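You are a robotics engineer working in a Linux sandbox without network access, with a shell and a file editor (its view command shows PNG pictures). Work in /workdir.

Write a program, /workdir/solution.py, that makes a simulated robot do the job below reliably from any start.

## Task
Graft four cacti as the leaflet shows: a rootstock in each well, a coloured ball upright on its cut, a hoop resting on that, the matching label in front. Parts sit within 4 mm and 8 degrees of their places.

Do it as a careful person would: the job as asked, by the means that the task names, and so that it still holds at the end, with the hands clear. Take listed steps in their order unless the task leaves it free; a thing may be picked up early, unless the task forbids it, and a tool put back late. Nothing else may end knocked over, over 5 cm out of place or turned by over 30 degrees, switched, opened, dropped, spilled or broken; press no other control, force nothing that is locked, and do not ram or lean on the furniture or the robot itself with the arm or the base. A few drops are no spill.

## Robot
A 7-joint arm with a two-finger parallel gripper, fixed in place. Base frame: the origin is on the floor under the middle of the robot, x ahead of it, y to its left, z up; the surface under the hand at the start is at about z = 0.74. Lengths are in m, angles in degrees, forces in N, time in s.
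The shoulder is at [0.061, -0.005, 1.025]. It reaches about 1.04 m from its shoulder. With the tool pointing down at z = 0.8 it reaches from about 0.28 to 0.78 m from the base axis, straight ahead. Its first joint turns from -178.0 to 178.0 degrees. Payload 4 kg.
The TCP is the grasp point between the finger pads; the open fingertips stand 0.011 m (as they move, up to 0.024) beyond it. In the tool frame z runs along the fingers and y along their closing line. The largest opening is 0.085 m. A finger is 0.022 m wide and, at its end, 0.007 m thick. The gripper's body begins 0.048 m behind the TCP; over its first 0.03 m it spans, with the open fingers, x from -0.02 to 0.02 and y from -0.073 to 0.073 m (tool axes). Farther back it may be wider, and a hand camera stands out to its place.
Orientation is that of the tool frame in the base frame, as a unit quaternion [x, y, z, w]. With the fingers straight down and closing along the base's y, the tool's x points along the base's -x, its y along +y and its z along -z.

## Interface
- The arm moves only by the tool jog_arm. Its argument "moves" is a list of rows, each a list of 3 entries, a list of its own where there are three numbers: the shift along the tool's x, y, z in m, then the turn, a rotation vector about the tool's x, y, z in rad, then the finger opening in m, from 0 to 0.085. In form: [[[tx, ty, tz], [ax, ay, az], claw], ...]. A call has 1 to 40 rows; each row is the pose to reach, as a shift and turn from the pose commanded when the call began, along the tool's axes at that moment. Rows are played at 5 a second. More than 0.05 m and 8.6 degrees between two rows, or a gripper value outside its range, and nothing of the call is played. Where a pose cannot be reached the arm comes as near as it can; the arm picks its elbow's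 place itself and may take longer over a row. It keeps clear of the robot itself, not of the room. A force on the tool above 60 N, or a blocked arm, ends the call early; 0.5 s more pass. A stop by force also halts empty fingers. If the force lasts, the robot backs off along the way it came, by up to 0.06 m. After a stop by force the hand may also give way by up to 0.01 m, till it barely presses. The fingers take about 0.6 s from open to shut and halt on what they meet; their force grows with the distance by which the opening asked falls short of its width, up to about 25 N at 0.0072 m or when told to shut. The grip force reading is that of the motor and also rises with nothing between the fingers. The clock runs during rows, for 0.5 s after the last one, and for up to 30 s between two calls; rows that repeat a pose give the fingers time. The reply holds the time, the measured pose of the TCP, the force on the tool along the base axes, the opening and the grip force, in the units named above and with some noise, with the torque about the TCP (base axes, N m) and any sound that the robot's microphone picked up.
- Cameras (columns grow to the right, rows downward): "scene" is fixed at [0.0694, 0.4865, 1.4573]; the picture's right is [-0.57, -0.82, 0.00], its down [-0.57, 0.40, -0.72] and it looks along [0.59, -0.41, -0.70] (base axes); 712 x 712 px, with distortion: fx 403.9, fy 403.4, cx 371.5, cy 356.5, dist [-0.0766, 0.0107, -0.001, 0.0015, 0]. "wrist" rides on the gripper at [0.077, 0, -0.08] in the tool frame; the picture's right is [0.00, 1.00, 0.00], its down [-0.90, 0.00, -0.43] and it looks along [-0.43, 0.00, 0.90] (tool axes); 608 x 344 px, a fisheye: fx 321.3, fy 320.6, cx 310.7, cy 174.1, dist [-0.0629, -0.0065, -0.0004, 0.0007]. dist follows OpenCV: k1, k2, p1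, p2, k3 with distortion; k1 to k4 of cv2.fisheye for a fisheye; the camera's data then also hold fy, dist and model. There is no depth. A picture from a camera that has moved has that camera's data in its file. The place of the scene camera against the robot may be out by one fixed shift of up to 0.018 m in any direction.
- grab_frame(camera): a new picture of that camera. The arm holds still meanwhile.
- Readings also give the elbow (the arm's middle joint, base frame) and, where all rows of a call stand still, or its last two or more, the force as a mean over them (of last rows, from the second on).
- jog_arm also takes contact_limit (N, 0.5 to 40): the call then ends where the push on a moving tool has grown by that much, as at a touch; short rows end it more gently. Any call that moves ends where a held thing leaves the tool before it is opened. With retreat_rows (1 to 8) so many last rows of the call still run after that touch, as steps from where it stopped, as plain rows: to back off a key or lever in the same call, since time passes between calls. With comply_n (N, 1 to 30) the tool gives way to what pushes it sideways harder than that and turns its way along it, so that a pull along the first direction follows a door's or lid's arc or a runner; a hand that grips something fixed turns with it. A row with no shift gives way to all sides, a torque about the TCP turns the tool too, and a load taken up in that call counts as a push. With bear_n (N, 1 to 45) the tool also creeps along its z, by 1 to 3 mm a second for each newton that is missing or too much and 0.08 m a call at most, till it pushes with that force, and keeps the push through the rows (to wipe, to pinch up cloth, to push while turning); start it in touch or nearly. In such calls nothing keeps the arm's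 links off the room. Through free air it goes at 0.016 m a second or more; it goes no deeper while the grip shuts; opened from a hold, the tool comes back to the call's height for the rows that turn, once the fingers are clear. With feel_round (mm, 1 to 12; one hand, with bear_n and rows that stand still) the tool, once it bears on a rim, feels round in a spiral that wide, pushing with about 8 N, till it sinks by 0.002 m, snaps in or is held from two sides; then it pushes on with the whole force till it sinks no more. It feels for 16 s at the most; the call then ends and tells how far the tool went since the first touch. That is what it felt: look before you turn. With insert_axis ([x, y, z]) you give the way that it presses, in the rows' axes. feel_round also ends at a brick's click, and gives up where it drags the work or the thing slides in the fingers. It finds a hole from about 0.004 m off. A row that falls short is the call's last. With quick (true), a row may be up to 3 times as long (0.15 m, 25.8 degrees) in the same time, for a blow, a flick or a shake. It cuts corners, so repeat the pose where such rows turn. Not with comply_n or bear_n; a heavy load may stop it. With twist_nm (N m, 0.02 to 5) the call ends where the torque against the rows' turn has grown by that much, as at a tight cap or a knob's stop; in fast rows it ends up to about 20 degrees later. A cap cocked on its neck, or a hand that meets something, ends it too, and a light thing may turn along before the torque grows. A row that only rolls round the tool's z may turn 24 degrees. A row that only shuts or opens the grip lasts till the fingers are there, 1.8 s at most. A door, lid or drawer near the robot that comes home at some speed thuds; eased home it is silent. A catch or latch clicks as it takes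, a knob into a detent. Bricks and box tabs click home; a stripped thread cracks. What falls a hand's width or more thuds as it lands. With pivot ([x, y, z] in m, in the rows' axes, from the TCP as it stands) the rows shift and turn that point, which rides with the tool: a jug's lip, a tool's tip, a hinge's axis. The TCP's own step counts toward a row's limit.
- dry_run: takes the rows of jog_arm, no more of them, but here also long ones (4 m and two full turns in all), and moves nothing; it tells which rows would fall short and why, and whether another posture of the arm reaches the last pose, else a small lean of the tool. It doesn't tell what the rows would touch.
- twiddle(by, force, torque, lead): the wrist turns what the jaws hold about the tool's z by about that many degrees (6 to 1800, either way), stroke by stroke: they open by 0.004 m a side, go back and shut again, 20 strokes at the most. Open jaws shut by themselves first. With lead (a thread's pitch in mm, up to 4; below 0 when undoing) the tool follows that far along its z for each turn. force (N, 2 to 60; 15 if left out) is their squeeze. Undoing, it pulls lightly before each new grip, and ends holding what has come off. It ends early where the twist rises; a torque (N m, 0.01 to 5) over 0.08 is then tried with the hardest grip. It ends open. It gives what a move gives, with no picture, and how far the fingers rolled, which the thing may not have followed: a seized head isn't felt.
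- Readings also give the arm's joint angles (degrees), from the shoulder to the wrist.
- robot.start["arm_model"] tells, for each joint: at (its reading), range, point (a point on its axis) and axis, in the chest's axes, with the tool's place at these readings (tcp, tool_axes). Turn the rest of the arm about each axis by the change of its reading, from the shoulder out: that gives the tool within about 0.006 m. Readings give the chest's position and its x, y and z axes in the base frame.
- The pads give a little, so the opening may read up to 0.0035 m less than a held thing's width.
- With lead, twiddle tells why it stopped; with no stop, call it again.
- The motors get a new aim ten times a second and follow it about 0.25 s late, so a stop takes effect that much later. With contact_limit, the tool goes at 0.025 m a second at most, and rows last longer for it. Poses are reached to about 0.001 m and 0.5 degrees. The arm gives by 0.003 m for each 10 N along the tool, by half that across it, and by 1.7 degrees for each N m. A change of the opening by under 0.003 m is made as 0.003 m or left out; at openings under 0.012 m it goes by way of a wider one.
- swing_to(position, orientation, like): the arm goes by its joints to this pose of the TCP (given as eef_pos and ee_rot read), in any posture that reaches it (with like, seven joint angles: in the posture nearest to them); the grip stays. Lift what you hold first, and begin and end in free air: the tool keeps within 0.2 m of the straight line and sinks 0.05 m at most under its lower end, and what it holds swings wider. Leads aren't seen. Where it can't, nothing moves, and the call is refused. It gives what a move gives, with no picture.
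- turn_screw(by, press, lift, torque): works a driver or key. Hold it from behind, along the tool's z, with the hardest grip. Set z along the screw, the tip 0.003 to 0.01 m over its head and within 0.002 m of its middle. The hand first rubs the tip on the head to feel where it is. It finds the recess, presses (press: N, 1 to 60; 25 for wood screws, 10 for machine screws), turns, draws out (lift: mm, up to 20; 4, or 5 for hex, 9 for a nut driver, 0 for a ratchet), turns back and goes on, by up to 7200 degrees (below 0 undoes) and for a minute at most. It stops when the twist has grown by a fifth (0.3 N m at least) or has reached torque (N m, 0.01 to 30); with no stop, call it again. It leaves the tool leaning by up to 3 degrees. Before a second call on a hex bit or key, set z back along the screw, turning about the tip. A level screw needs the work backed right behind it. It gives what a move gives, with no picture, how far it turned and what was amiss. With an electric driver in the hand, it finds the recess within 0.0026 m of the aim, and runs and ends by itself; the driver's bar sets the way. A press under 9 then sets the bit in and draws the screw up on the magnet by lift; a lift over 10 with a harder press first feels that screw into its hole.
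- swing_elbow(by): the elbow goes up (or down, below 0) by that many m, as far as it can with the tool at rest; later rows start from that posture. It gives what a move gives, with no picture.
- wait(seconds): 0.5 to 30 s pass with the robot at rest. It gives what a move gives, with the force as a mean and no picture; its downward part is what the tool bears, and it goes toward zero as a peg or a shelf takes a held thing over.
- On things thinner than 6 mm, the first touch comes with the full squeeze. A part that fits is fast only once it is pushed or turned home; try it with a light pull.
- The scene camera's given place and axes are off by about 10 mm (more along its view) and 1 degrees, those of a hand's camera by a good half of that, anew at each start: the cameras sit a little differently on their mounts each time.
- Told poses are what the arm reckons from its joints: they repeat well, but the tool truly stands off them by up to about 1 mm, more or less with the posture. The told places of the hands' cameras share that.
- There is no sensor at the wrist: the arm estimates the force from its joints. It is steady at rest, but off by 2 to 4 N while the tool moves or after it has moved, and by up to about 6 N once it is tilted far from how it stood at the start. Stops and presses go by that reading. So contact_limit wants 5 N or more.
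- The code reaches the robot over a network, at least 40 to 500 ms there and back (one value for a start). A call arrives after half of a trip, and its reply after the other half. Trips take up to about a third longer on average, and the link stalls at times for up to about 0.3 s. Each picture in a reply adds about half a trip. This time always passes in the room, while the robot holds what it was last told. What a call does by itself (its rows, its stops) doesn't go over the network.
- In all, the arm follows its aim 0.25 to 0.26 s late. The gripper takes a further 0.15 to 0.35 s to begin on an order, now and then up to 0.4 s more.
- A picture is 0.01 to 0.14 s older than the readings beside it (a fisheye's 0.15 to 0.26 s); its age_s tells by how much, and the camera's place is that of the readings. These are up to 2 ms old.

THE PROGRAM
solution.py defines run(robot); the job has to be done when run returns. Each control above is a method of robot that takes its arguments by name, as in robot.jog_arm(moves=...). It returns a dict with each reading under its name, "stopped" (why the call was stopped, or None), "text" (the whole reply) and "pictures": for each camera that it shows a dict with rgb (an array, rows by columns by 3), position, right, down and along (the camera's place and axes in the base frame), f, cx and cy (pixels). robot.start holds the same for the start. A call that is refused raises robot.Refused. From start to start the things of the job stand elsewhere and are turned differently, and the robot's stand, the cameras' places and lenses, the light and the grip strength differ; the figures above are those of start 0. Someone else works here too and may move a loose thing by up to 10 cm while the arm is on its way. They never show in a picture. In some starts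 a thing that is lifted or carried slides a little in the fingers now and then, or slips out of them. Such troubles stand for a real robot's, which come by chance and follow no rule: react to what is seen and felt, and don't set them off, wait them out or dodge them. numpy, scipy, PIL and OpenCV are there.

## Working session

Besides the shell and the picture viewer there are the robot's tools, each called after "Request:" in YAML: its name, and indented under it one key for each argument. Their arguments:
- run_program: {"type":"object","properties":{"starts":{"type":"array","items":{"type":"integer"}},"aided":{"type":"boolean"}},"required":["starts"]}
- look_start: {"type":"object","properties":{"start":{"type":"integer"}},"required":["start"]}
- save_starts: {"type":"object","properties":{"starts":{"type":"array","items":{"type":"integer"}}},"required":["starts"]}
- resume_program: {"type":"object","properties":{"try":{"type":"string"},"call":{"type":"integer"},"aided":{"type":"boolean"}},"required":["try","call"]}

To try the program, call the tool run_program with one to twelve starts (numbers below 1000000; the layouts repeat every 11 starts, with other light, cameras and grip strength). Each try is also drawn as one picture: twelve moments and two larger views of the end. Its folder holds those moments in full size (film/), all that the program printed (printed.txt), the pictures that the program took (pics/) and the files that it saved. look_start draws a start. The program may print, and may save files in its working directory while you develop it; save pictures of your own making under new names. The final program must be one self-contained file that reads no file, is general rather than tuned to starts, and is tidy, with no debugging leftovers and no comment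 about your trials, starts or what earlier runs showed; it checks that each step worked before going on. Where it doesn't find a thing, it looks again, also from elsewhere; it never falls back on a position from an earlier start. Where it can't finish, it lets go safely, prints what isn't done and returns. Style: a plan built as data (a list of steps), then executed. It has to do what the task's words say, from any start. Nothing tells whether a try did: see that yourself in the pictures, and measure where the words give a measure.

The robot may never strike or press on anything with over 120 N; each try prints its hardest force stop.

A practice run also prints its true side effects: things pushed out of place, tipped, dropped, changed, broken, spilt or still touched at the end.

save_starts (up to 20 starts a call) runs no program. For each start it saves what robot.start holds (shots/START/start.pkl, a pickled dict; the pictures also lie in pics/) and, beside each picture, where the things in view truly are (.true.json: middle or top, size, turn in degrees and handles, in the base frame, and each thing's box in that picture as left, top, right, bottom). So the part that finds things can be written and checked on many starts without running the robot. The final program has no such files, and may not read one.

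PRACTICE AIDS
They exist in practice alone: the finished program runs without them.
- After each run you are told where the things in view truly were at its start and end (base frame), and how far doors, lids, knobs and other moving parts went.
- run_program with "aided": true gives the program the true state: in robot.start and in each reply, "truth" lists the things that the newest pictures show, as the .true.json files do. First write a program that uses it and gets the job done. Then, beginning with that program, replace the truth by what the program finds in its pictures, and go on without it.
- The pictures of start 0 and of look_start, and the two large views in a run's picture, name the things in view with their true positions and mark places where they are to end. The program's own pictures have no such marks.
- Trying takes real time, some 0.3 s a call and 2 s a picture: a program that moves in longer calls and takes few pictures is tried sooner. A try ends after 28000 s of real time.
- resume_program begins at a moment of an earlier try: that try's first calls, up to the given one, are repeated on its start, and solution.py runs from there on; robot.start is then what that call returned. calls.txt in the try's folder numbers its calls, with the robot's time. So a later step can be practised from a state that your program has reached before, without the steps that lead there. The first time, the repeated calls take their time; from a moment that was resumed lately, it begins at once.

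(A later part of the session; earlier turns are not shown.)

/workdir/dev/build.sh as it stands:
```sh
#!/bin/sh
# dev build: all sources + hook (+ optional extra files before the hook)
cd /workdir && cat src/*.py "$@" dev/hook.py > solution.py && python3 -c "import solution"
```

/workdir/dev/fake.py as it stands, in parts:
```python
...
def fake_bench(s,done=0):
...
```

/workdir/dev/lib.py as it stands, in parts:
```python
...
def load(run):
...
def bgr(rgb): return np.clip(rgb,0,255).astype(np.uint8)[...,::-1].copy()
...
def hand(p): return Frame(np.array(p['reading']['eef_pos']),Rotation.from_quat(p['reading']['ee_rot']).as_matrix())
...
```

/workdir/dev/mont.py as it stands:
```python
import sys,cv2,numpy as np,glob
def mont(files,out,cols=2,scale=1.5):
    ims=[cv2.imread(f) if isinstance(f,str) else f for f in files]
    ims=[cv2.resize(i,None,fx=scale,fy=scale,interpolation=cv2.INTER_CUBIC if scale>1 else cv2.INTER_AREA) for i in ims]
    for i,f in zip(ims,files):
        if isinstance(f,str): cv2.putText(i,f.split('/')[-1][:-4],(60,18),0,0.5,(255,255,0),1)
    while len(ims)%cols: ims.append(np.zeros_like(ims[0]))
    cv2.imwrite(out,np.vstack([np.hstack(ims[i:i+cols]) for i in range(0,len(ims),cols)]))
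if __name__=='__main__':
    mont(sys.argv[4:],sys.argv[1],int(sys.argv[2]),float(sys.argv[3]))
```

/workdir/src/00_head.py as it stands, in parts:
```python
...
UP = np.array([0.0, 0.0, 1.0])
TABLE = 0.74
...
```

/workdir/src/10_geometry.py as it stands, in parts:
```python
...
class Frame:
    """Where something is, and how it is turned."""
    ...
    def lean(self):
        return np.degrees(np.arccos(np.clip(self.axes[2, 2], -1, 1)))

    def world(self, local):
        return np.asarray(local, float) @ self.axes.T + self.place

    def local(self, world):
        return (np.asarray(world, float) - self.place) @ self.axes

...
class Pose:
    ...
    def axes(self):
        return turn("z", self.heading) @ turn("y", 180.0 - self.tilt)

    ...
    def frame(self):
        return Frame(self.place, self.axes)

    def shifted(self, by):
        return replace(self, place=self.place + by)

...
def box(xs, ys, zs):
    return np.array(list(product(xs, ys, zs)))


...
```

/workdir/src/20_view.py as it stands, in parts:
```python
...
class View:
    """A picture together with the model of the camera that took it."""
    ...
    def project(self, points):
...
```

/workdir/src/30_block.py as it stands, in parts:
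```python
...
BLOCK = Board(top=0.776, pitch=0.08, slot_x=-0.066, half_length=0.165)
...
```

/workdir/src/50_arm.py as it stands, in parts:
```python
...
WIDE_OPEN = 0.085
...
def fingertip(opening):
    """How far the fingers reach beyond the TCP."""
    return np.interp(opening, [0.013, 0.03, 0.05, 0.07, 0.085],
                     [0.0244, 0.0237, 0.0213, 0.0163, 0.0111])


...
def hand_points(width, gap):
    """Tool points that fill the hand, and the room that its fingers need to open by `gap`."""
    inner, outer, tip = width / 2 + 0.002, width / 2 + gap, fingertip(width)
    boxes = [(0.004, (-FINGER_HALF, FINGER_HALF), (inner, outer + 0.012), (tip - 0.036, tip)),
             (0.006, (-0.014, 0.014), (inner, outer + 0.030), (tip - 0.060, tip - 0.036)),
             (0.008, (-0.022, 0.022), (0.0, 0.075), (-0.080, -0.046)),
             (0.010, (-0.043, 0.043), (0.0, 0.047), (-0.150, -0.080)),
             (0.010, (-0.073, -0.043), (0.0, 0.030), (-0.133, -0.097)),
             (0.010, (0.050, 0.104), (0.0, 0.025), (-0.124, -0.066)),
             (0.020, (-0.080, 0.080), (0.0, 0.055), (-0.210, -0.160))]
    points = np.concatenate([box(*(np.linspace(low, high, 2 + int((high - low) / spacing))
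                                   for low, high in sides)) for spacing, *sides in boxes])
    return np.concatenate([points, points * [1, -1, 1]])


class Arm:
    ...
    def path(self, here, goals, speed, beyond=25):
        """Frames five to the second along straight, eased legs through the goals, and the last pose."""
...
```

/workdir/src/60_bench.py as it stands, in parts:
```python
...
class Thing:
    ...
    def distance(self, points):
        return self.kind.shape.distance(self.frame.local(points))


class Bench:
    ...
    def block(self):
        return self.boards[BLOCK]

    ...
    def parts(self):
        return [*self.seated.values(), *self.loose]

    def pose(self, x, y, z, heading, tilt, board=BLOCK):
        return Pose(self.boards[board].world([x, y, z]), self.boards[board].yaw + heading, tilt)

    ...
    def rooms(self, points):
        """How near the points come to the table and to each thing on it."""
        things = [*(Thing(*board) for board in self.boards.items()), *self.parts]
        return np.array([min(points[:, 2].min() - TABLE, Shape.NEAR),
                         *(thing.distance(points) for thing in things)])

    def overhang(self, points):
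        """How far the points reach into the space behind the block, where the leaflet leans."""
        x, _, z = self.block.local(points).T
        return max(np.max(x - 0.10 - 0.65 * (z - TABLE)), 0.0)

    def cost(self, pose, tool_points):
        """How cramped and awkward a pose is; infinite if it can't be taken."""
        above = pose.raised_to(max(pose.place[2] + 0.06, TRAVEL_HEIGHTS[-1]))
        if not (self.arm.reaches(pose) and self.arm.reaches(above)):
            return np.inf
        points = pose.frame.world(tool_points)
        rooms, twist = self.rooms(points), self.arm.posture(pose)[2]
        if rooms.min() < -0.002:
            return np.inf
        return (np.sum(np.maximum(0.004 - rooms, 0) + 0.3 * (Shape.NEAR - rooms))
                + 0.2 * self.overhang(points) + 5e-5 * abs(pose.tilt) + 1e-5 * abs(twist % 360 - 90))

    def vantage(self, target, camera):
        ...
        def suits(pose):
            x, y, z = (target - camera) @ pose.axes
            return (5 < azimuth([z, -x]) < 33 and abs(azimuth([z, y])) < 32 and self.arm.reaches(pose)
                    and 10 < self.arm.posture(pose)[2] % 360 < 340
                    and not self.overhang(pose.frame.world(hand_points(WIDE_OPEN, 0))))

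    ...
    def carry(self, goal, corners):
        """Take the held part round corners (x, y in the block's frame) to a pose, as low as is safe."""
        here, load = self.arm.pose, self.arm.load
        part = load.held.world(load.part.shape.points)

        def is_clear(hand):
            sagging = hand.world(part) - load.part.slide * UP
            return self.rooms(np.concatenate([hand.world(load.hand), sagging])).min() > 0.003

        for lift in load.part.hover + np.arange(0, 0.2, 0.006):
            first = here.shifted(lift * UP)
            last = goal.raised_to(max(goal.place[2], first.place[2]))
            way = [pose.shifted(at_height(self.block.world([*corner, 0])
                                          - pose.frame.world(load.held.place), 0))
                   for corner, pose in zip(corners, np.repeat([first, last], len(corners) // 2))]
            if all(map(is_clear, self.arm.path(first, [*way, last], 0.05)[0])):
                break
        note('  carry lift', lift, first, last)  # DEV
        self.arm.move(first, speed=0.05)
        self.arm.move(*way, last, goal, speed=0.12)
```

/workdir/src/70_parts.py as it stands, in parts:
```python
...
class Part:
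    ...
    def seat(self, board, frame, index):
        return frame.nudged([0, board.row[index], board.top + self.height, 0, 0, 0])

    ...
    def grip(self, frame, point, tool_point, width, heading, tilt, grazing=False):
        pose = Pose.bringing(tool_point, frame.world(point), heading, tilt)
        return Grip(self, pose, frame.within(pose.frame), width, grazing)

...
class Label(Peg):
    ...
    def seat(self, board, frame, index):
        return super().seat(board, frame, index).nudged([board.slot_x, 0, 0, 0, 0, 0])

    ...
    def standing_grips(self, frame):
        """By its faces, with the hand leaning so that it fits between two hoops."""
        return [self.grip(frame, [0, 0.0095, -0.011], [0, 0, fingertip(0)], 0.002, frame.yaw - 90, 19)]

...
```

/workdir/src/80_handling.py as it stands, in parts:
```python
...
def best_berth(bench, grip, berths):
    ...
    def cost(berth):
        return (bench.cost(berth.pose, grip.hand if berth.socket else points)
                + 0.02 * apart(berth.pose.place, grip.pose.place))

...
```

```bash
        base = frame.world(-(part.foot if isinstance(part, Peg) else 0) * UP)
        frame = Frame.upright(*base[:2], yaw, frame.place[2])
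    return Thing(part, frame)


def search(bench, part, near):
    """Look over the table for a part that has gone astray, beginning near a place."""
    tried = []
    for target in sorted(bench.block.world(TABLE_SEARCH), key=lambda target: apart(target, near)):
        cameras = (at_height(target, 1.03) - back * unit(at_height(target, 0)) for back in (0.03, 0.1, 0.2))
        poses = [pose for camera in cameras if (pose := bench.vantage(target, camera))]
        for view in bench.looks(poses[:1], beyond=0):
            mask = view.painted(part.probes[0][0]) * view.clear_of(bench.parts)
            for place in patches(view, mask, RACK.top, (0.012, 0.012), bench.block):
                if apart(place, target) < 0.2 and all(apart(place, other) > 0.05 for other in tried):
                    tried.append(place)
                    thing = examine(bench, part, place)
                    if thing or len(tried) > 8:
                        return thing
    return None


def take_stock(bench, vain_searches):
    """Learn anew which parts are seated and where the others are."""
    near = bench.arm.pose.place
    check_block(bench)
    plants_left = any(isinstance(thing.kind, Plant) for thing in bench.loose)
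    if plants_left:
        check_plants(bench)
    if not plants_left or any(isinstance(part, Peg) for part in missing(bench)):
        check_rack(bench)
    for part in list(missing(bench).elements()):
        if vain_searches[part] < 2:
            note('  !! missing', part)  # DEV
            thing = search(bench, part, near)
            if thing:
                bench.loose.append(thing)
            else:
                vain_searches[part] += 1
E
cat > src/90_run.py <<'E'


# ---------------------------------------------------------------- the plan

@dataclass(frozen=True)
class Step:
    """A part and the well where it belongs; all steps of a stage come before the next stage."""
    stage: int
    part: Part
    well: int

    def __str__(self):
        return f"the {self.part} at well {self.well + 1}"


PLAN = [*(Step(1, Rootstock(), well) for well in reversed(range(len(ORDER)))),
        *(Step(2, Ball(colour), well) for well, colour in enumerate(ORDER)),
        *(Step(3, Hoop(), well) for well in range(len(ORDER))),
        *(Step(4, Label(colour), well) for well, colour in enumerate(ORDER))]
MOST_TRIES = 8


def next_step(bench, tries):
    """The first step that is not done though those before it at its well are, or None."""
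    undone = [step for step in PLAN if step not in bench.seated]
    due = [step for step in undone if tries[step] < MOST_TRIES
           and not any(other.well == step.well and other.stage < step.stage for other in undone)]
    return min(due, key=lambda step: (step.stage, tries[step] // 3), default=None)


def advance(bench, step):
    """Seat the step's part, or do the next thing that has to happen before that."""
    fallen = [thing for thing in bench.loose if not thing.stands]
    for thing in sorted(fallen, key=lambda thing: -thing.frame.place[2]):
        if relocate(bench, thing, store_berths):
            return
        if not is_laid_out(bench, thing) and relocate(bench, thing, table_berths):
            return

    cover = Step(3, Hoop(), step.well)
    if step.stage < cover.stage and cover in bench.seated:
        hoop = Thing(cover.part, bench.seated.pop(cover).frame)
        if relocate(bench, hoop, store_berths):
            return
        raise Trouble("the hoop above it can't be taken off")

    def berths(bench, grip):
        return seat_berths(bench, grip, [(BLOCK, step.well)], step.part.spins if isinstance(step.part, Plant) else [0])

    ready = [thing for thing in bench.loose if thing.kind == step.part and thing.stands]
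    ready.sort(key=lambda thing: apart(thing.frame.place, bench.block.place))
    if not any(relocate(bench, thing, berths) for thing in ready):
        raise Trouble("it can't be reached" if ready else "it is not found standing")


def execute(bench):
    tries, vain_searches = Counter(), Counter()
    bench.find_block()
    find_rack(bench)
    find_plants(bench)
    current = not missing(bench)
    for _ in range(len(PLAN) * MOST_TRIES):
        step = None
        try:
            if not current:
                take_stock(bench, vain_searches)
            step, current = next_step(bench, tries), False
            if step is None:
                return
            note('==', step)  # DEV
            tries[step] += 1
            advance(bench, step)
        except Trouble as trouble:
            note('  TROUBLE', trouble)  # DEV
            print(f"Trouble with {step or 'looking round'}: {trouble}.")
            let_go(bench)


def run(robot):
    bench = Bench(robot)
    try:
        execute(bench)
    except (Trouble, robot.Refused) as trouble:
        note('  TROUBLE', trouble)  # DEV
        print(f"Can't go on: {trouble}.")
        let_go(bench)
    undone = [str(step) for step in PLAN if step not in bench.seated]
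    print(f"Not done: {', '.join(undone)}." if undone else "All four cacti are grafted.")
E
python3 - <<'E'
s=open('/workdir/dev/hook.py').read()
a=s.index('def truly'); b=s.index('_run = run')
s=s[:a]+'''def truly(part, frame):
    name, mid = {'Rootstock': ('root', 0), 'Ball': (part.colour + ' cactus', .002), 'Hoop': ('hoop', -.062), 'Label': (part.colour + ' plant', -.02)}[type(part).__name__]
    near = frame.world([0, 0, mid])
    T = [t for t in (_Spy.truth or []) if name in t['name']]
    if not T: return ''
    t = min(T, key=lambda t: np.linalg.norm(np.array(t['centre']) - near))
    return 'TRUE-est %s yaw %s tilt %s' % (np.round((np.array(t['centre']) - near) * 1000, 1), t['yaw'], t['tilt'])
'''+s[b:]
s=s.replace('precision=4','precision=3')
open('/workdir/dev/hook.py','w').write(s)
s=open('/workdir/dev/lib.py').read()
s=s.replace('refine_block(V[0],b,0.015,6)','refine_board(V[0],BLOCK,b,0.015,6)').replace('VERB=[True]','VERB=[True]\ndef truly(*a): return ""')
open('/workdir/dev/lib.py','w').write(s)
E
dev/build.sh; cat > dev/fake.py <<'E'
# offline planning bench with a perfect fake robot
LAY=pickle.load(open('/workdir/dev/layouts.pkl','rb'))
class FakeRobot:
    Refused=RuntimeError
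    def __init__(s,start): s.start=start
def kind_of(t):
    n=t['name']; c=n.split()[0]
    return Rootstock() if 'root' in n else Hoop() if 'hoop' in n else Ball(c) if 'ball' in n else Label(c)
def fake_bench(s,done=0):
    p,yaw,T,start=LAY[s]; b=Bench(FakeRobot(start)); b.boards[BLOCK]=Frame.upright(*p[:2],yaw); b.boards[RACK]=b.block.nudged([.0048,-.335,0,0,0,0])
    for t in T:
        k=kind_of(t); z={Rootstock:.785,Ball:.751,Hoop:.874,Label:.802}[type(k)]
        b.loose.append(Thing(k,Frame.upright(*t['centre'][:2],yaw,z)))
    for st in PLAN[:done]:
        t=min((t for t in b.loose if t.kind==st.part),key=lambda t:apart(t.frame.place,b.block.place)); b.loose.remove(t)
        b.seated[st]=Thing(st.part,st.part.seat(BLOCK,b.block,st.well))
    b.log=[]
    def move(*goals,speed=.2,beyond=25):
        fr,last=b.arm.path(b.arm.pose,goals,speed,beyond); h=b.arm.pose.heading
        for g in goals:
            g=b.arm.wound(g,h,beyond); b.log.append((b.arm.posture(g),g.heading-h)); h=g.heading
        b.arm.pose=last
    b.arm.move=move
    return b
def pick(b,thing,grip): b.arm.pose=b.arm.wound(grip.pose,0); b.arm.load=grip; b.grip=grip; b.log=[]
def deliver(b,berth):
    arm,part,held=b.arm,b.arm.load.part,b.arm.load.held; b.berth=berth
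    start,end=(pose.frame.carrying(held).within(b.block) for pose in (arm.pose,berth.pose))
    b.carry(berth.pose.shifted(part.hover*UP),part.corners(start,end))
NOTES=[]
def note(*a): NOTES.append(a)
E
cat > dev/tmp.py <<'E'
exec(open('/workdir/dev/lib.py').read()); exec(open('/workdir/dev/fake.py').read())
import time
for s in range(11):
    b=fake_bench(s); out=[]; t0=time.time()
    for st in PLAN:
        try:
            advance(b,st); P=np.array([l[0] for l in b.log]); 
            w=('!near%.2f'%P[:,0].min() if P[:,0].min()<.27 else '')+('!far%.3f'%P[:,0].max() if P[:,0].max()>.722 else '')+('!spin' if max(abs(l[1]) for l in b.log)>200 else '')
            out.append('t%d/%d%s'%(b.grip.pose.tilt,[n for n in NOTES if 'carry' in n[0]][-1][1]*1000,w))
        except Trouble as e: out.append('FAIL')
        b.seated[st]=Thing(st.part,st.part.seat(BLOCK,b.block,st.well))
    print(s,*out,'%.0fs'%(time.time()-t0))
E
OMP_NUM_THREADS=1 python3 dev/tmp.py
```

```text
Traceback (most recent call last):
  File "/workdir/dev/tmp.py", line 7, in <module>
    advance(b,st); P=np.array([l[0] for l in b.log]);
    ~~~~~~~^^^^^^
  File "/workdir/src/90_run.py", line 52, in advance
    if not any(relocate(bench, thing, berths) for thing in ready):
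           ~~~^^^^^^^^^^^^^^^^^^^^^^^^^^^^^^^^^^^^^^^^^^^^^^^^^^^
  File "/workdir/src/90_run.py", line 52, in <genexpr>
    if not any(relocate(bench, thing, berths) for thing in ready):
               ~~~~~~~~^^^^^^^^^^^^^^^^^^^^^^
  File "/workdir/src/80_handling.py", line 110, in relocate
    costs = np.array([bench.cost(grip.pose, grip.hand) for grip in grips])
                      ~~~~~~~~~~^^^^^^^^^^^^^^^^^^^^^^
  File "/workdir/src/60_bench.py", line 107, in cost
    rooms, twist = self.rooms(points), self.arm.posture(pose)[2]
                                       ^^^^^^^^^^^^^^^^
AttributeError: 'Arm' object has no attribute 'posture'
```

```bash
cd /workdir && rm src/60_arm.py && ls src && dev/build.sh && OMP_NUM_THREADS=1 python3 dev/tmp.py
```

```text
00_head.py
10_geometry.py
20_view.py
30_block.py
40_sight.py
50_arm.py
60_bench.py
70_parts.py
80_handling.py
85_stock.py
90_run.py
0 t-20/57 t-20/57 t0/57 t-20/57 t0/13 t-20/25 t0/13 t0/13 t10/52 t10/52 t10/52 t10/52 t19/98 FAIL FAIL FAIL 8s
1 t0/57 t0/57 t-20/57 t-20/57 t0/13 t0/13 t0/13 t0/13 t10/52 t10/52 t16/52 t28/58 t19/98 FAIL FAIL FAIL 8s
2 t0/57 t-40/64 t-10/57 t-20/57 t0/13 t0/13 t0/13 t0/13 t10/52 t10/52 t10/52 t10/52 t19/98 FAIL FAIL FAIL 8s
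3 t0/57 t-40/64 t0/57 t-40/57 t0/31 t0/31 t0/13 t0/13 t10/52 t10/52 t10/52 t10/52 t19/98 FAIL FAIL FAIL 8s
4 t-20/57 t0/57 t-20/57 t0/52 t0/13 t0/31 t0/13 t0/13 t10/52 t10/52 t10/52 t10/52 t19/98 FAIL FAIL FAIL 9s
5 t-10/57 t-20/57 t0/57 t-32/57 t0/13 t0/13 t0/13 t0/13 t10/52 t10/52 t13/52 t22/52 t19/98 FAIL FAIL FAIL 9s
6 t0/57 t0/57 t0/57 t-20/57 t0/37 t0/13 t0/25 t0/13 t10/52 t10/52 t16/52 t28/52 t19/98 FAIL FAIL FAIL 9s
7 t0/57 t-40/64 t0/57 t-20/57 t0/13 t0/13 t0/13 t0/13 t10/52 t10/52 t10/52 t10/58 t19/98 FAIL FAIL FAIL 8s
8 t-20/57 t0/57 t0/57 t-32/57 t0/13 t0/13 t0/13 t0/13 t10/52 t10/52 t10/52 t10/52 t19/98 FAIL FAIL FAIL 9s
9 t-10/57 t-10/57 t0/57 t-40/64 t0/43 t0/25 t20/13 t0/13 t10/52 t10/52 t10/52 t10/58 t19/98 FAIL FAIL FAIL 8s
10 t-20/57 t0/57 t-20/57 t0/52 t0/13 t0/13 t0/13 t0/13 t10/52 t10/52 t10/52 t16/58 t19/98 FAIL FAIL FAIL 9s
```

```bash
cd /workdir && cp dev/tmp.py dev/plan.py && rm -f v/m1.png && cat > dev/tmp.py <<'E'
exec(open('/workdir/dev/lib.py').read())
ims=[]
for s in (4,5,6,7,10,11,0,8):
    S=pickle.load(open('shots/%d/start.pkl'%s,'rb')); v=View(S['pictures']['scene'])
    H=Frame(np.array(S['eef_pos']),Rotation.from_quat(S['ee_rot']).as_matrix())
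    c=v.project(H.world([0,0,-.09])); sc=v.focal[0]/((H.place-v.place)@v.axes[:,2]); h=int(.15*sc); k=300/(2*h)
    im=cv2.resize(cv2.getRectSubPix(bgr(255*(v.rgb/255)**.6),(2*h,2*h),tuple(map(float,c))),(300,300),interpolation=cv2.INTER_CUBIC)
    for q,col in (([.077,0,-.08],(0,0,255)),([0,0,0],(0,255,0)),([.05,0,-.066],(0,255,255)),([.104,0,-.066],(0,255,255)),([.104,0,-.124],(0,255,255)),([.05,0,-.124],(0,255,255)),([-.073,0,-.097],(255,255,0)),([-.073,0,-.133],(255,255,0)),([0,0,-.2],(0,255,0)),([0,.0425,.011],(0,255,0)),([0,-.0425,.011],(0,255,0))):
        cv2.circle(im,tuple(np.int32((v.project(H.world(q))-c)*k+150)),2,col,-1)
    ims.append(im)
mont(ims,'v/m1.png',4,1)
E
python3 dev/tmp.py
```

```text
(no output)
```

View /workdir/v/m1.png

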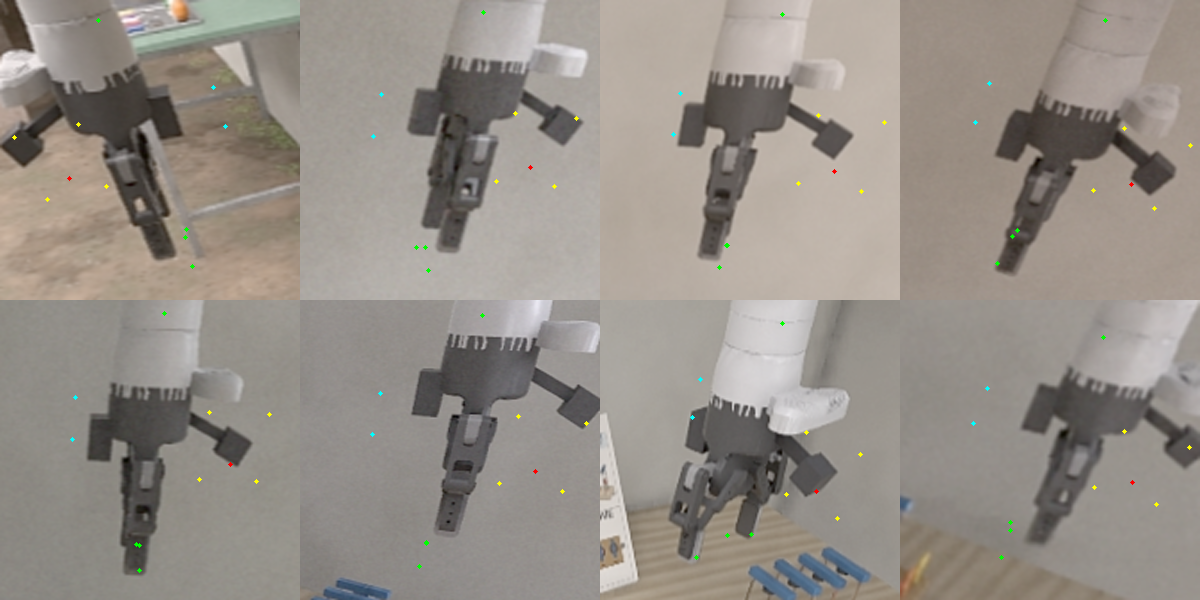

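```bash
cd /workdir && python3 - <<'E'
s=open('src/50_arm.py').read()
a=s.index("             (0.010, (-0.043, 0.043)"); b=s.index("    points = np.concatenate([box(*(np.linspace")
s=s[:a]+'''             (0.012, (-0.043, 0.043), (0.0, 0.045), (-0.200, -0.080)),
             (0.010, (-0.066, -0.043), (0.0, 0.024), (-0.126, -0.078)),
             (0.010, (0.060, 0.104), (0.0, 0.022), (-0.124, -0.074)),
             (0.012, (0.043, 0.092), (0.0, 0.049), (-0.184, -0.144))]
'''+s[b:]
open('src/50_arm.py','w').write(s)
s=open('src/60_bench.py').read()
s=s.replace('''    def overhang(self, points):
        """How far the points reach into the space behind the block, where the leaflet leans."""
        x, _, z = self.block.local(points).T
        return max(np.max(x - 0.10 - 0.65 * (z - TABLE)), 0.0)''','''    def overhang(self, points, work):
        """How far the points reach behind the block and the work, where the leaflet may lean."""
        x, _, z = self.block.local(points).T
        foot = max(0.10, self.block.local(work)[0] + 0.03)
        return max(np.max(x - foot - 0.55 * (z - TABLE)), 0.0)''')
s=s.replace('self.overhang(points) +','self.overhang(points, pose.place) +').replace('hand_points(WIDE_OPEN, 0))))','hand_points(WIDE_OPEN, 0)), target))')
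open('src/60_bench.py','w').write(s)
E
OMP_NUM_THREADS=1 python3 dev/plan.py
```

```text
0 t-10/57 t10/57 t0/57 t-20/57 t0/13 t-20/25 t0/13 t0/13 t10/52 t10/52 t10/52 t10/52 t19/98 FAIL FAIL FAIL 7s
1 t0/57 t0/57 t10/57 t0/57 t0/13 t0/13 t0/13 t0/13 t10/52 t10/52 t16/52 t28/58 t19/98 FAIL FAIL FAIL 8s
2 t0/57 t20/64 t-10/57 t-20/57 t0/13 t0/13 t0/13 t0/13 t10/52 t10/52 t10/52 t10/52 t19/98 FAIL FAIL FAIL 7s
3 t0/57 t10/57 t0/57 t26/64 t0/31 t0/31 t0/13 t0/13 t10/52 t10/52 t10/52 t10/52 t19/98 FAIL FAIL FAIL 8s
4 t0/57 t0/57 t10/57 t0/52 t0/13 t0/31 t0/13 t0/13 t10/52 t10/52 t10/52 t10/52 t19/98 FAIL FAIL FAIL 8s
5 t-10/57 t0/57 t0/57 t0/52 t0/13 t0/13 t0/13 t0/13 t10/52 t10/52 t13/52 t22/52 t19/98 FAIL FAIL FAIL 8s
6 t0/57 t0/57 t0/57 t-10/52 t0/37 t0/13 t0/25 t0/13 t10/52 t10/52 t16/52 t28/52 t19/98 FAIL FAIL FAIL 9s
7 t0/57 t10/57 t0/57 t20/57 t0/13 t0/13 t0/13 t0/13 t10/52 t10/52 t10/52 t10/58 t19/98 FAIL FAIL FAIL 7s
8 t0/57 t0/57 t0/57 t10/52 t0/13 t0/13 t0/13 t0/13 t10/52 t10/52 t10/52 t10/52 t19/98 FAIL FAIL FAIL 8s
9 t10/57 t0/57 t0/57 t26/64 t0/43 t0/25 t20/13 t0/13 t10/52 t10/52 t10/52 t10/58 t19/98 FAIL FAIL FAIL 7s
10 t0/57 t0/57 t0/57 t0/52 t0/13 t0/13 t0/13 t0/13 t10/52 t10/52 t10/52 t16/58 t19/98 FAIL FAIL FAIL 8s
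```

```bash
cd /workdir && cat > dev/tmp.py <<'E'
exec(open('/workdir/dev/lib.py').read()); exec(open('/workdir/dev/fake.py').read())
b=fake_bench(0,14); p=Label('pink'); f=p.seat(BLOCK,b.block,2)
for tilt in (0,8,12,16,19,23,-12,-19):
  out=[]
  for off in (0,.005,.0095,.013):
    g=p.grip(f,[0,off*np.sign(tilt+.1),-.011],[0,0,fingertip(0)],.002,f.yaw-90,tilt); r=[]
    for up in (.004,.024,.044):
        pts=g.pose.shifted(up*UP).frame.world(g.hand); R=b.rooms(pts)[3:]; r.append(R.min()*1e3)
        if up==.004:
            t=b.parts[R.argmin()]; w=min(range(len(pts)),key=lambda i:t.distance(pts[i:i+1])); who=g.hand[w]*1e3
    out.append('%s %s'%(np.round(r).astype(int),who.round().astype(int)))
  print(tilt,*out,sep=' | ')
E
OMP_NUM_THREADS=1 python3 dev/tmp.py
```

```text
0 | [-5 -3 -4] [  0  30 -53] | [-5 -3 -4] [ -7  60 -53] | [-5 -3 -4] [ -7  60 -53] | [-5 -3 -4] [-15  30 -53]
8 | [-3 -3 -4] [ -7  68 -53] | [-5 -3 -5] [-15  30 -53] | [-3 -3 -5] [-22  30 -53] | [-3  0 -3] [-22  30 -53]
12 | [-4 -4 -5] [-15  30 -53] | [-3 -4 -5] [-22  30 -53] | [-3  0 -4] [-22  75 -53] | [-1  2  0] [-22  68 -46]
16 | [-3 -4 -5] [-22  30 -53] | [-2  0 -5] [-22  75 -53] | [ 1  2 -1] [-22  75 -46] | [2 6 3] [-22  68 -46]
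19 | [-3 -3 -4] [-22  75 -53] | [ 0  2 -3] [-22  38 -46] | [2 5 1] [ 43  22 -80] | [2 7 5] [104  22 -99]
23 | [-4  1 -4] [ 43  34 -80] | [-2  4 -1] [ 43  34 -80] | [-2  3  4] [ 104   22 -107] | [-2  2  6] [ 104   22 -107]
-12 | [-4 -4 -5] [ 15  30 -53] | [-3 -4 -5] [ 22  30 -53] | [-3  0 -4] [ 22  60 -53] | [-1  2  0] [ 22  68 -46]
-19 | [-3 -3 -4] [-51  24 -78] | [-1  2 -3] [-51  24 -78] | [0 5 1] [-43  24 -78] | [0 8 5] [-43  24 -78]
```

```bash
cd /workdir && python3 - <<'E'
s=open('src/70_parts.py').read()
s=s.replace('[0, 0.0095, -0.011]','[0, 0.012, -0.008]')
open('src/70_parts.py','w').write(s)
s=open('src/60_bench.py').read()
s=s.replace('''        def is_clear(hand):
            sagging = hand.world(part) - load.part.slide * UP
            return self.rooms(np.concatenate([hand.world(load.hand), sagging])).min() > 0.003

''','''        def room(hand):
            sagging = hand.world(part) - load.part.slide * UP
            return self.rooms(np.concatenate([hand.world(load.hand), sagging])).min()

        enough = min(0.003, room(goal.frame) - 0.002)
''').replace('if all(map(is_clear, self.arm.path(first, [*way, last], 0.05)[0])):','if all(room(hand) > enough for hand in self.arm.path(first, [*way, last], 0.05)[0]):')
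open('src/60_bench.py','w').write(s)
s=open('src/80_handling.py').read()
s=s.replace('''bench.cost(berth.pose, grip.hand if berth.socket else points)''','''bench.cost(berth.pose.shifted(0.002 * UP), grip.hand if berth.socket else points)''')
open('src/80_handling.py','w').write(s)
E
OMP_NUM_THREADS=1 python3 dev/plan.py | cut -c1-200; dev/build.sh
```

```text
0 t-10/57 t10/57 t0/52 t-20/52 t0/13 t-20/25 t0/13 t0/13 t10/52 t10/52 t10/52 t10/52 t19/44 t19/44 t19/44 t19/44 6s
1 t0/57 t0/57 t10/52 t0/52 t0/13 t0/13 t0/13 t0/13 t10/52 t10/52 t16/52 t28/52 t19/44 FAIL t19/44 t19/44 7s
2 t0/57 t20/64 t-10/57 t-20/52 t0/13 t0/13 t0/13 t0/13 t10/52 t10/52 t10/52 t10/52 t19/44 t19/44 t19/44 t19/44 6s
3 t0/57 t10/52 t0/52 t26/64 t0/31 t0/31 t0/13 t0/13 t10/52 t10/52 t10/52 t10/52 t19/44 t19/44 t19/44 t19/44 7s
4 t0/57 t0/57 t10/57 t0/52 t0/13 t0/31 t0/13 t0/13 t10/52 t10/52 t10/52 t10/52 t19/44 t19/44 t19/44 t19/44 8s
5 t-10/57 t0/57 t0/52 t0/52 t0/13 t0/13 t0/13 t0/13 t10/52 t10/52 t13/52 t22/52 t19/44 FAIL t19/44 t19/44 7s
6 t0/57 t0/57 t0/52 t-10/52 t0/37 t0/13 t0/25 t0/13 t10/52 t10/52 t16/52 t28/52 t19/44 t19/44 t19/44 t19/44 8s
7 t0/57 t10/57 t0/52 t20/57 t0/13 t0/13 t0/13 t0/13 t10/52 t10/52 t10/52 t10/52 t19/44 t19/44 t19/44 t19/44 7s
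8 t0/57 t0/57 t0/52 t10/52 t0/13 t0/13 t0/13 t0/13 t10/52 t10/52 t10/52 t10/52 t19/44 t19/44 t19/44 t19/44 8s
9 t10/52 t0/57 t0/57 t26/64 t0/37 t0/25 t20/13 t0/13 t10/52 t10/52 t10/52 t10/52 t19/44 t19/44 t19/44 t19/44 7s
10 t0/57 t0/57 t0/57 t0/52 t0/13 t0/13 t0/13 t0/13 t10/52 t10/52 t10/52 t16/52 t19/44 t19/44 t19/44 t19/44 8s
```

```bash
cd /workdir && cat > dev/tmp.py <<'E'
exec(open('/workdir/dev/lib.py').read()); exec(open('/workdir/dev/fake.py').read())
b=fake_bench(1,13); print([str(t.kind) for t in b.loose])
E
OMP_NUM_THREADS=1 python3 dev/tmp.py
```

```text
['pink label', 'orange label']
```

Request:
run_program:
  starts: [8]
  aided: true

```text
start 8: the program ran to its end; ended at 2010 s after 904 calls; force stops 0; side effects: none; picture: runs/012_start8/film.png
truly, at the start (base frame, m): potted rootstock middle [0.621, 0.067, 0.785], turned -117.0 degrees; red cactus ball middle [0.484, 0.23, 0.753], turned -127.0 degrees; grafting hoop middle [0.533, -0.427, 0.812], turned -9.0 degrees; red plant label middle [0.437, -0.46, 0.782], turned -99.0 degrees; potted rootstock middle [0.651, 0.166, 0.785], turned -90.0 degrees; yellow cactus ball middle [0.444, 0.078, 0.753], turned 107.0 degrees; grafting hoop middle [0.525, -0.476, 0.812], turned -9.0 degrees; yellow plant label middle [0.421, -0.559, 0.782], turned -99.0 degrees; potted rootstock middle [0.703, -0.006, 0.785], turned -95.0 degrees; pink cactus ball middle [0.579, 0.256, 0.753], turned -122.0 degrees; grafting hoop middle [0.517, -0.525, 0.812], turned -9.0 degrees; pink plant label middle [0.445, -0.411, 0.782], turned -99.0 degrees; potted rootstock middle [0.741, 0.176, 0.785], turned 143.0 degrees; orange cactus ball middle [0.543, 0.1, 0.753], turned -96.0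 degrees; grafting hoop middle [0.509, -0.575, 0.812], turned -9.0 degrees; orange plant label middle [0.429, -0.509, 0.782], turned -99.0 degrees
truly, at the end (base frame, m): potted rootstock middle [0.563, -0.205, 0.795], turned -156.0 degrees; red cactus ball middle [0.588, -0.05, 0.853], turned -166.0 degrees; grafting hoop middle [0.588, -0.049, 0.818], turned -9.0 degrees; red plant label middle [0.525, -0.038, 0.788], turned -99.0 degrees; potted rootstock middle [0.576, -0.126, 0.795], turned -159.0 degrees; yellow cactus ball middle [0.575, -0.129, 0.853], turned 83.0 degrees; grafting hoop middle [0.575, -0.128, 0.818], turned -9.0 degrees; yellow plant label middle [0.51, -0.118, 0.788], turned -99.0 degrees; potted rootstock middle [0.551, -0.285, 0.795], turned -89.0 degrees; pink cactus ball middle [0.563, -0.207, 0.853], turned -175.0 degrees; grafting hoop middle [0.563, -0.207, 0.818], turned -9.0 degrees; pink plant label middle [0.499, -0.197, 0.788], turned -99.0 degrees; potted rootstock middle [0.588, -0.048, 0.795], turned 134.0 degrees; orange cactus ball middle [0.55, -0.287, 0.853], turned -135.0 degrees; grafting hoop middle [0.551, -0.286, 0.818], turned -9.0 degrees; orange plant label middle [0.486, -0.275, 0.788], turned -99.0 degrees
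Trouble with the hoop at well 2: something is in the fingers' way.
All four cacti are grafted.
```

```bash
cd /workdir && grep -v "^  \[pic" runs/012_start8/out.txt | sed -n '1,200p' | grep -v "fit .* label 1\|fit hoop 1" | cut -c1-175 | sed -n '1,42p'; echo ...; grep -n "==\|!!\|TROUBLE\|examined" runs/012_start8/out.txt | cut -c1-170
```

```text
calib [-1.6  0.2  3.8] [-0.27 -0.73  0.44] F(0.5693 -0.1674 0.0000 y-9.1 l0.0) [12, 10, 6, 12, 6, 11, 9] 0.2333
  rack F(0.5207 -0.5022 0.0000 y-9.1 l0.0) [[ 0.66   3.446 -0.635]
 [ 0.783  3.061 -0.962]]
  spotted rootstock F(0.6202 0.0672 0.7850 y0.0 l0.0) TRUE-est [ 0.8 -0.2  0. ] yaw -117.0 tilt 0
  spotted rootstock F(0.6493 0.1653 0.7850 y0.0 l0.0) TRUE-est [1.7 0.7 0. ] yaw -90.0 tilt 0
  spotted rootstock F(0.7376 0.1751 0.7850 y0.0 l0.0) TRUE-est [3.4 0.9 0. ] yaw 143.0 tilt 0
  spotted rootstock F(0.7022 -0.0064 0.7850 y0.0 l0.0) TRUE-est [0.8 0.4 0. ] yaw -95.0 tilt 0
  spotted red ball F(0.4841 0.2306 0.7510 y0.0 l0.0) TRUE-est [-0.1 -0.6  0. ] yaw -127.0 tilt 0
  spotted pink ball F(0.5794 0.2569 0.7510 y0.0 l0.0) TRUE-est [-0.4 -0.9  0. ] yaw -122.0 tilt 0
  spotted orange ball F(0.5431 0.1002 0.7510 y0.0 l0.0) TRUE-est [-0.1 -0.2  0. ] yaw -96.0 tilt 0
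  spotted yellow ball F(0.4436 0.0778 0.7510 y0.0 l0.0) TRUE-est [0.4 0.2 0. ] yaw 107.0 tilt 0
  rack F(0.0054 -0.3349 0.0000 y0.0 l0.0)
  !! missing yellow label
   fit yellow label 4 F(0.8505 -0.0457 0.8046 y67.0 l72.5) 0.1479 moved [-4.343 -4.774  9.663] TRUE-est [-412.8 -522.5  -16.5] yaw -99.0 tilt 0
  examined yellow label [ 0.86  -0.044  0.77 ] None None
   fit yellow label 5 F(0.4203 -0.5589 0.8014 y-9.4 l2.0) 0.57 moved [ 0.474  2.027 -3.757] TRUE-est [ 1.4 -0.3  0.6] yaw -99.0 tilt 0
  examined yellow label [ 0.431 -0.562  0.77 ] F(0.4203 -0.5589 0.8014 y-9.4 l2.0) TRUE-est [ 1.4 -0.3  0.6] yaw -99.0 tilt 0
== the rootstock at well 4
  relocate rootstock F(0.7022 -0.0064 0.7850 y0.0 l0.0) P(0.7022 -0.0064 0.7903 h60.0 t0.0) 0.05 0.0061 P(0.5502 -0.2859 0.8003 h65.9 t0.0) (3,)
   fit rootstock 1 F(0.7023 -0.0071 0.7850 y0.0 l0.0) 0.6583 moved [ 0.031 -0.651  0.   ] TRUE-est [0.7 1.1 0. ] yaw -95.0 tilt 0
   shows 0.9833
  width 0.0497 19.8 [0.4, 1.0, 1.5]
   fit rootstock 1 F(0.7022 -0.0075 0.7850 y0.0 l0.0) 0.45 moved [-0.091 -0.448  0.   ] TRUE-est [0.8 1.5 0. ] yaw -95.0 tilt 0
  carry lift 0.058 P(0.7023 -0.0071 0.8483 h60.0 t0.0) P(0.5502 -0.2859 0.8483 h65.9 t0.0)
  board [-0.278 -0.145  0.   ] TRUE-est [ 0.5  0.9 -0.3] yaw -89.0 tilt 0
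  met True [ 0.421 -0.605  0.002]
   fit rootstock 2 F(0.5507 -0.2854 0.7932 y-9.1 l0.0) 0.4042 moved [ 0.421  0.498 -1.825] TRUE-est [0.3 0.4 1.8] yaw -89.0 tilt 0
== the rootstock at well 3
  relocate rootstock F(0.6202 0.0672 0.7850 y0.0 l0.0) P(0.6202 0.0672 0.7903 h100.0 t0.0) 0.05 0.0058 P(0.5630 -0.2069 0.8003 h420.9 t0.0) (2,)
   fit rootstock 1 F(0.6211 0.0661 0.7850 y0.0 l0.0) 0.6417 moved [ 0.837 -1.152  0.   ] TRUE-est [-0.1  0.9  0. ] yaw -117.0 tilt 0
   shows 1.0
  width 0.0491 19.3 [0.3, -0.3, 1.9]
   fit rootstock 1 F(0.6212 0.0657 0.7850 y0.0 l0.0) 0.4833 moved [ 0.188 -0.417  0.   ] TRUE-est [-0.2  1.3  0. ] yaw -117.0 tilt 0
  carry lift 0.058 P(0.6211 0.0661 0.8483 h100.0 t0.0) P(0.5630 -0.2069 0.8483 h420.9 t0.0)
  board [-0.233 -0.03   0.   ] TRUE-est [ 1.1  1.4 -0.4] yaw -157.0 tilt 0
  met True [-0.375  0.092 -0.101]
   fit rootstock 2 F(0.5504 -0.2855 0.7934 y-9.1 l0.0) 0.3875 moved [ 0.183  0.361 -1.646] TRUE-est [0.6 0.5 1.6] yaw -89.0 tilt 0
   fit rootstock 2 F(0.5631 -0.2057 0.7921 y-9.1 l0.0) 0.4125 moved [ 0.181  1.126 -2.857] TRUE-est [-0.1  0.7  2.9] yaw -156.0 tilt 0
== the rootstock at well 2
  relocate rootstock F(0.6493 0.1653 0.7850 y0.0 l0.0) P(0.6493 0.1653 0.7903 h140.0 t0.0) 0.05 0.0062 P(0.5757 -0.1279 0.8003 h430.9 t0.0) (1,)
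   fit rootstock 1 F(0.6517 0.1650 0.7850 y0.0 l0.0) 0.65 moved [ 2.378 -0.293  0.   ] TRUE-est [-0.7  1.   0. ] yaw -90.0 tilt 0
   shows 1.0
...
54:  !! missing yellow label
65:  examined yellow label [ 0.86  -0.044  0.77 ] None None
80:  examined yellow label [ 0.431 -0.562  0.77 ] F(0.4203 -0.5589 0.8014 y-9.4 l2.0) TRUE-est [ 1.4 -0.3  0.6] yaw -99.0 tilt 0
81:== the rootstock at well 4
97:== the rootstock at well 3
114:== the rootstock at well 2
132:== the rootstock at well 1
151:== the red ball at well 1
171:== the yellow ball at well 2
192:== the pink ball at well 3
214:== the orange ball at well 4
247:  !! missing yellow label
261:  examined yellow label [ 0.413 -0.559  0.77 ] F(0.4201 -0.5588 0.8189 y-8.5 l1.7) TRUE-est [  0.3  -0.1 -17. ] yaw -99.0 tilt 0
262:== the hoop at well 1
292:  !! missing yellow label
303:  examined yellow label [ 0.861 -0.046  0.77 ] None None
318:  examined yellow label [ 0.413 -0.558  0.77 ] F(0.4228 -0.5431 0.8043 y-8.2 l30.8) TRUE-est [-0.7 -5.8 -5.1] yaw -99.0 tilt 0
319:  !! missing pink label
336:  examined pink label [ 0.455 -0.418  0.77 ] None None
342:== the hoop at well 2
345:  TROUBLE something is in the fingers' way
367:== the hoop at well 2
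397:  !! missing yellow label
409:  examined yellow label [ 0.861 -0.044  0.77 ] None None
423:  examined yellow label [ 0.414 -0.558  0.77 ] F(0.4206 -0.5591 0.8003 y-9.0 l0.6) TRUE-est [0.6 0.1 1.7] yaw -99.0 tilt 0
424:== the hoop at well 3
454:  !! missing yellow label
469:  examined yellow label [ 0.861 -0.044  0.77 ] None None
477:  examined yellow label [ 0.414 -0.558  0.77 ] F(0.4223 -0.5429 0.8178 y-8.3 l21.4) TRUE-est [ -0.7  -8.8 -17.2] yaw -99.0 tilt 0
478:== the hoop at well 4
485:  !! missed [ 0.436 -0.465 38.672] [-1.6, -1.1, 0.3]
489:  !! missed [ 0.395 -0.074 19.203] [0.3, -0.9, -0.2]
490:  !! missed [ 0.526 -0.578 19.503] [-1.1, 0.0, 0.4]
491:  !! missed [ 0.063 -0.37  19.803] [0.5, -0.8, 1.6]
492:  !! missed [ 0.199 -0.243 19.603] [0.0, -0.5, 1.3]
493:  !! missed [ 0.991 -0.306 19.503] [-1.4, -1.8, 0.7]
494:  !! missed [ 0.13  -0.347 19.503] [-0.7, -0.4, 1.7]
495:  !! missed [ 1.459 -0.902 19.303] [-1.7, -1.2, 1.8]
517:  !! missing yellow label
526:  examined yellow label [ 0.424 -0.652  0.77 ] F(0.4340 -0.6659 0.7410 y80.5 l90.0) TRUE-est [0.3 0.6 0. ] yaw -10.0 tilt 90
527:== the hoop at well 4
556:  !! missing yellow label
564:  examined yellow label [ 0.434 -0.563  0.77 ] F(0.4231 -0.5590 0.8009 y-9.0 l3.5) TRUE-est [ 0.1 -0.   1.1] yaw -99.0 tilt 3
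565:== the hoop at well 4
595:  !! missing yellow label
609:  examined yellow label [ 0.415 -0.559  0.77 ] F(0.4232 -0.5583 0.8202 y-9.4 l1.0) TRUE-est [ -1.1  -0.4 -18.2] yaw -99.0 tilt 3
610:== the red label at well 1
638:  !! missing yellow label
649:  examined yellow label [ 0.861 -0.044  0.77 ] None None
664:  examined yellow label [ 0.416 -0.558  0.77 ] F(0.4232 -0.5594 0.8007 y-9.6 l5.1) TRUE-est [0.5 0.  1.2] yaw -99.0 tilt 3
665:== the yellow label at well 2
693:== the pink label at well 3
721:== the orange label at well 4
```

```bash
cd /workdir && sed -n '10,24p;236,247p;342,345p;478,497p;527,537p' runs/012_start8/out.txt | cut -c1-175; grep "^  rack F" runs/012_start8/out.txt | cut -c1-50 | tr '\n' ' '
```

```text
  [pic 19]
   fit hoop 1 F(0.5329 -0.4279 0.8738 y-9.1 l0.0) 0.9167 moved [ 0.295  0.166 -0.242] TRUE-est [0.1 0.9 0.2] yaw -9.0 tilt 2
   fit hoop 1 F(0.5259 -0.4776 0.8731 y-9.1 l0.0) 0.9667 moved [ 1.16  -0.103 -0.95 ] TRUE-est [-0.9  1.6  0.9] yaw -9.0 tilt 2
   fit hoop 1 F(0.5182 -0.5276 0.8727 y-9.1 l0.0) 0.9167 moved [ 1.41  -0.777 -1.272] TRUE-est [-1.2  2.6  1.3] yaw -9.0 tilt 2
   fit hoop 1 F(0.5104 -0.5776 0.8724 y-9.1 l0.0) 0.9167 moved [ 1.637 -1.405 -1.638] TRUE-est [-1.4  2.6  1.6] yaw -9.0 tilt 2
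   fit red label 1 F(0.4365 -0.4597 0.8014 y-9.1 l0.0) 0.6 moved [ 0.66   3.446 -0.635] TRUE-est [ 0.5 -0.3  0.6] yaw -99.0 tilt 0
   fit yellow label 1 F(0.4244 -0.5651 0.7855 y-9.1 l0.0) 0.525 moved [  4.489  -3.203 -16.459] TRUE-est [-3.4  6.1 16.5] yaw -99.0 tilt 0
   fit pink label 1 F(0.4858 -0.3758 0.6863 y-9.1 l0.0) 0.5583 moved [  42.055   38.018 -115.732] TRUE-est [-40.8 -35.2 115.7] yaw -99.0 tilt 0
   fit orange label 1 F(0.4287 -0.5095 0.8010 y-9.1 l0.0) 0.525 moved [ 0.783  3.061 -0.962] TRUE-est [0.3 0.5 1. ] yaw -99.0 tilt 0
  rack F(0.5207 -0.5022 0.0000 y-9.1 l0.0) [[ 0.66   3.446 -0.635]
 [ 0.783  3.061 -0.962]]
   fit hoop 1 F(0.5330 -0.4279 0.8737 y-9.1 l0.0) 0.9167 moved [-0.362 -3.069 -0.297] TRUE-est [-0.   0.9  0.3] yaw -9.0 tilt 2
   fit hoop 1 F(0.5259 -0.4776 0.8730 y-9.1 l0.0) 0.9667 moved [ 0.472 -3.358 -0.985] TRUE-est [-0.9  1.6  1. ] yaw -9.0 tilt 2
   fit hoop 1 F(0.5181 -0.5276 0.8727 y-9.1 l0.0) 0.9167 moved [ 0.676 -4.023 -1.255] TRUE-est [-1.1  2.6  1.3] yaw -9.0 tilt 2
   fit hoop 1 F(0.5104 -0.5776 0.8724 y-9.1 l0.0) 0.9167 moved [ 0.863 -4.613 -1.579] TRUE-est [-1.4  2.6  1.6] yaw -9.0 tilt 2
  [pic 260]
  rack F(0.0054 -0.3349 0.0000 y0.0 l0.0)
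   fit hoop 1 F(0.5328 -0.4282 0.8742 y-9.1 l0.0) 0.9167 moved [-0.571 -3.336  0.195] TRUE-est [ 0.2  1.2 -0.2] yaw -9.0 tilt 2
   fit hoop 1 F(0.5274 -0.4781 0.8720 y-9.1 l0.0) 0.95 moved [ 1.946 -3.854 -1.976] TRUE-est [-2.4  2.1  2. ] yaw -9.0 tilt 2
   fit hoop 1 F(0.5184 -0.5279 0.8731 y-9.1 l0.0) 0.95 moved [ 0.901 -4.339 -0.879] TRUE-est [-1.4  2.9  0.9] yaw -9.0 tilt 2
   fit hoop 1 F(0.5111 -0.5784 0.8723 y-9.1 l0.0) 0.8667 moved [ 1.583 -5.431 -1.71 ] TRUE-est [-2.1  3.4  1.7] yaw -9.0 tilt 2
   fit red label 1 F(0.4368 -0.4601 0.8014 y-9.1 l0.0) 0.6 moved [ 0.246 -0.171 -0.649] TRUE-est [0.2 0.1 0.6] yaw -99.0 tilt 0
   fit yellow label 1 F(0.4322 -0.5814 0.7583 y-9.1 l0.0) 0.45 moved [ 11.556 -22.794 -43.749] TRUE-est [-11.2  22.4  43.7] yaw -99.0 tilt 0
   fit pink label 1 F(0.4448 -0.4102 0.8017 y-9.1 l0.0) 0.5667 moved [ 0.249  0.357 -0.309] TRUE-est [ 0.2 -0.8  0.3] yaw -99.0 tilt 0
   fit orange label 1 F(0.4373 -0.4601 0.7999 y-9.1 l0.0) 0.5833 moved [ 0.724 -0.181 -2.095] TRUE-est [ -8.3 -48.9   2.1] yaw -99.0 tilt 0
   fit orange label 1 F(0.4286 -0.5099 0.8013 y-9.1 l0.0) 0.5667 moved [ 0.02  -0.585 -0.664] TRUE-est [0.4 0.9 0.7] yaw -99.0 tilt 0
  !! missing yellow label
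== the hoop at well 2
  relocate yellow label F(0.4228 -0.5431 0.8043 y-8.2 l30.8) P(0.4240 -0.5324 0.8193 h83.6 t-55.0) 0.002 0.0346 P(0.4447 -0.4090 0.8204 h83.0 t-24.2) (0,)
  [pic 430]
  TROUBLE something is in the fingers' way
== the hoop at well 4
  relocate yellow label F(0.4223 -0.5429 0.8178 y-8.3 l21.4) P(0.4232 -0.5327 0.8339 h85.0 t-50.0) 0.002 0.0126 P(0.4209 -0.5548 0.8207 h84.4 t-28.6) (3,)
  [pic 600]
  width 0.0024 27.9 [-1.4, -1.8, 1.6]
  carry lift 0.044 P(0.4232 -0.5327 0.8779 h85.0 t-50.0) P(0.4209 -0.5548 0.8779 h84.4 t-28.6)
  [pic 606]
  board [0. 0. 0.] TRUE-est [  0.1  -1.8 -19.6] yaw -98.0 tilt 21
  !! missed [ 0.436 -0.465 38.672] [-1.6, -1.1, 0.3]
  settle [-9.057  0.04  16.668]
  [pic 613]
  board [0. 0. 0.] TRUE-est [-0.8 -1.3 -0.7] yaw -97.0 tilt 22
  !! missed [ 0.395 -0.074 19.203] [0.3, -0.9, -0.2]
  !! missed [ 0.526 -0.578 19.503] [-1.1, 0.0, 0.4]
  !! missed [ 0.063 -0.37  19.803] [0.5, -0.8, 1.6]
  !! missed [ 0.199 -0.243 19.603] [0.0, -0.5, 1.3]
  !! missed [ 0.991 -0.306 19.503] [-1.4, -1.8, 0.7]
  !! missed [ 0.13  -0.347 19.503] [-0.7, -0.4, 1.7]
  !! missed [ 1.459 -0.902 19.303] [-1.7, -1.2, 1.8]
  met True [ 0.854 -3.714 18.003]
  [pic 642]
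== the hoop at well 4
  relocate yellow label F(0.4340 -0.6659 0.7410 y80.5 l90.0) P(0.4341 -0.6654 0.7659 h80.5 t-25.0) 0.034 0.0234 P(0.3959 -0.5548 0.8025 h-9.1 t65.0) (3,)
  [pic 667]
  grazed [-0.363  0.399 -1.593] [-0.1, 1.4, 1.9]
  width 0.034 33.9 [0.3, 1.2, 1.9]
  carry lift 0.068 P(0.4337 -0.6650 0.8323 h80.2 t-25.0) P(0.3959 -0.5548 0.8465 h-9.1 t65.0)
  [pic 674]
  board [0. 0. 0.] TRUE-est [-0.5 -0.6 -0.7] yaw -99.0 tilt 1
  met False [ 0.09  -0.129  4.185]
  [pic 682]
  [pic 684]
  rack F(0.5207 -0.5022 0.0000 y-9.1 l0.0) [[ 0.66   rack F(0.0054 -0.3349 0.0000 y0.0 l0.0)   rack F(0.0054 -0.3349 0.0000 y0.0 l0.0)   rack F(0.0054 -0.3349 0.0000 y0.0 l0.0)   rack F(0.0054 -0.3349 0.0000 y0.0 l0.0)   rack F(0.0052 -0.3348 0.0000 y-0.1 l0.0)   rack F(0.0052 -0.3347 0.0000 y0.0 l0.0)   rack F(0.0052 -0.3349 0.0000 y0.0 l0.0)   rack F(0.0053 -0.3348 0.0000 y-0.1 l0.0)   rack F(0.0055 -0.3350 0.0000 y0.0 l0.0)   rack F(0.0053 -0.3350 0.0000 y0.1 l0.0)   rack F(0.0052 -0.3350 0.0000 y0.0 l0.0)   rack F(0.0054 -0.3347 0.0000 y0.0 l0.0)   rack F(0.0050 -0.3350 0.0000 y0.0 l0.0) 
```

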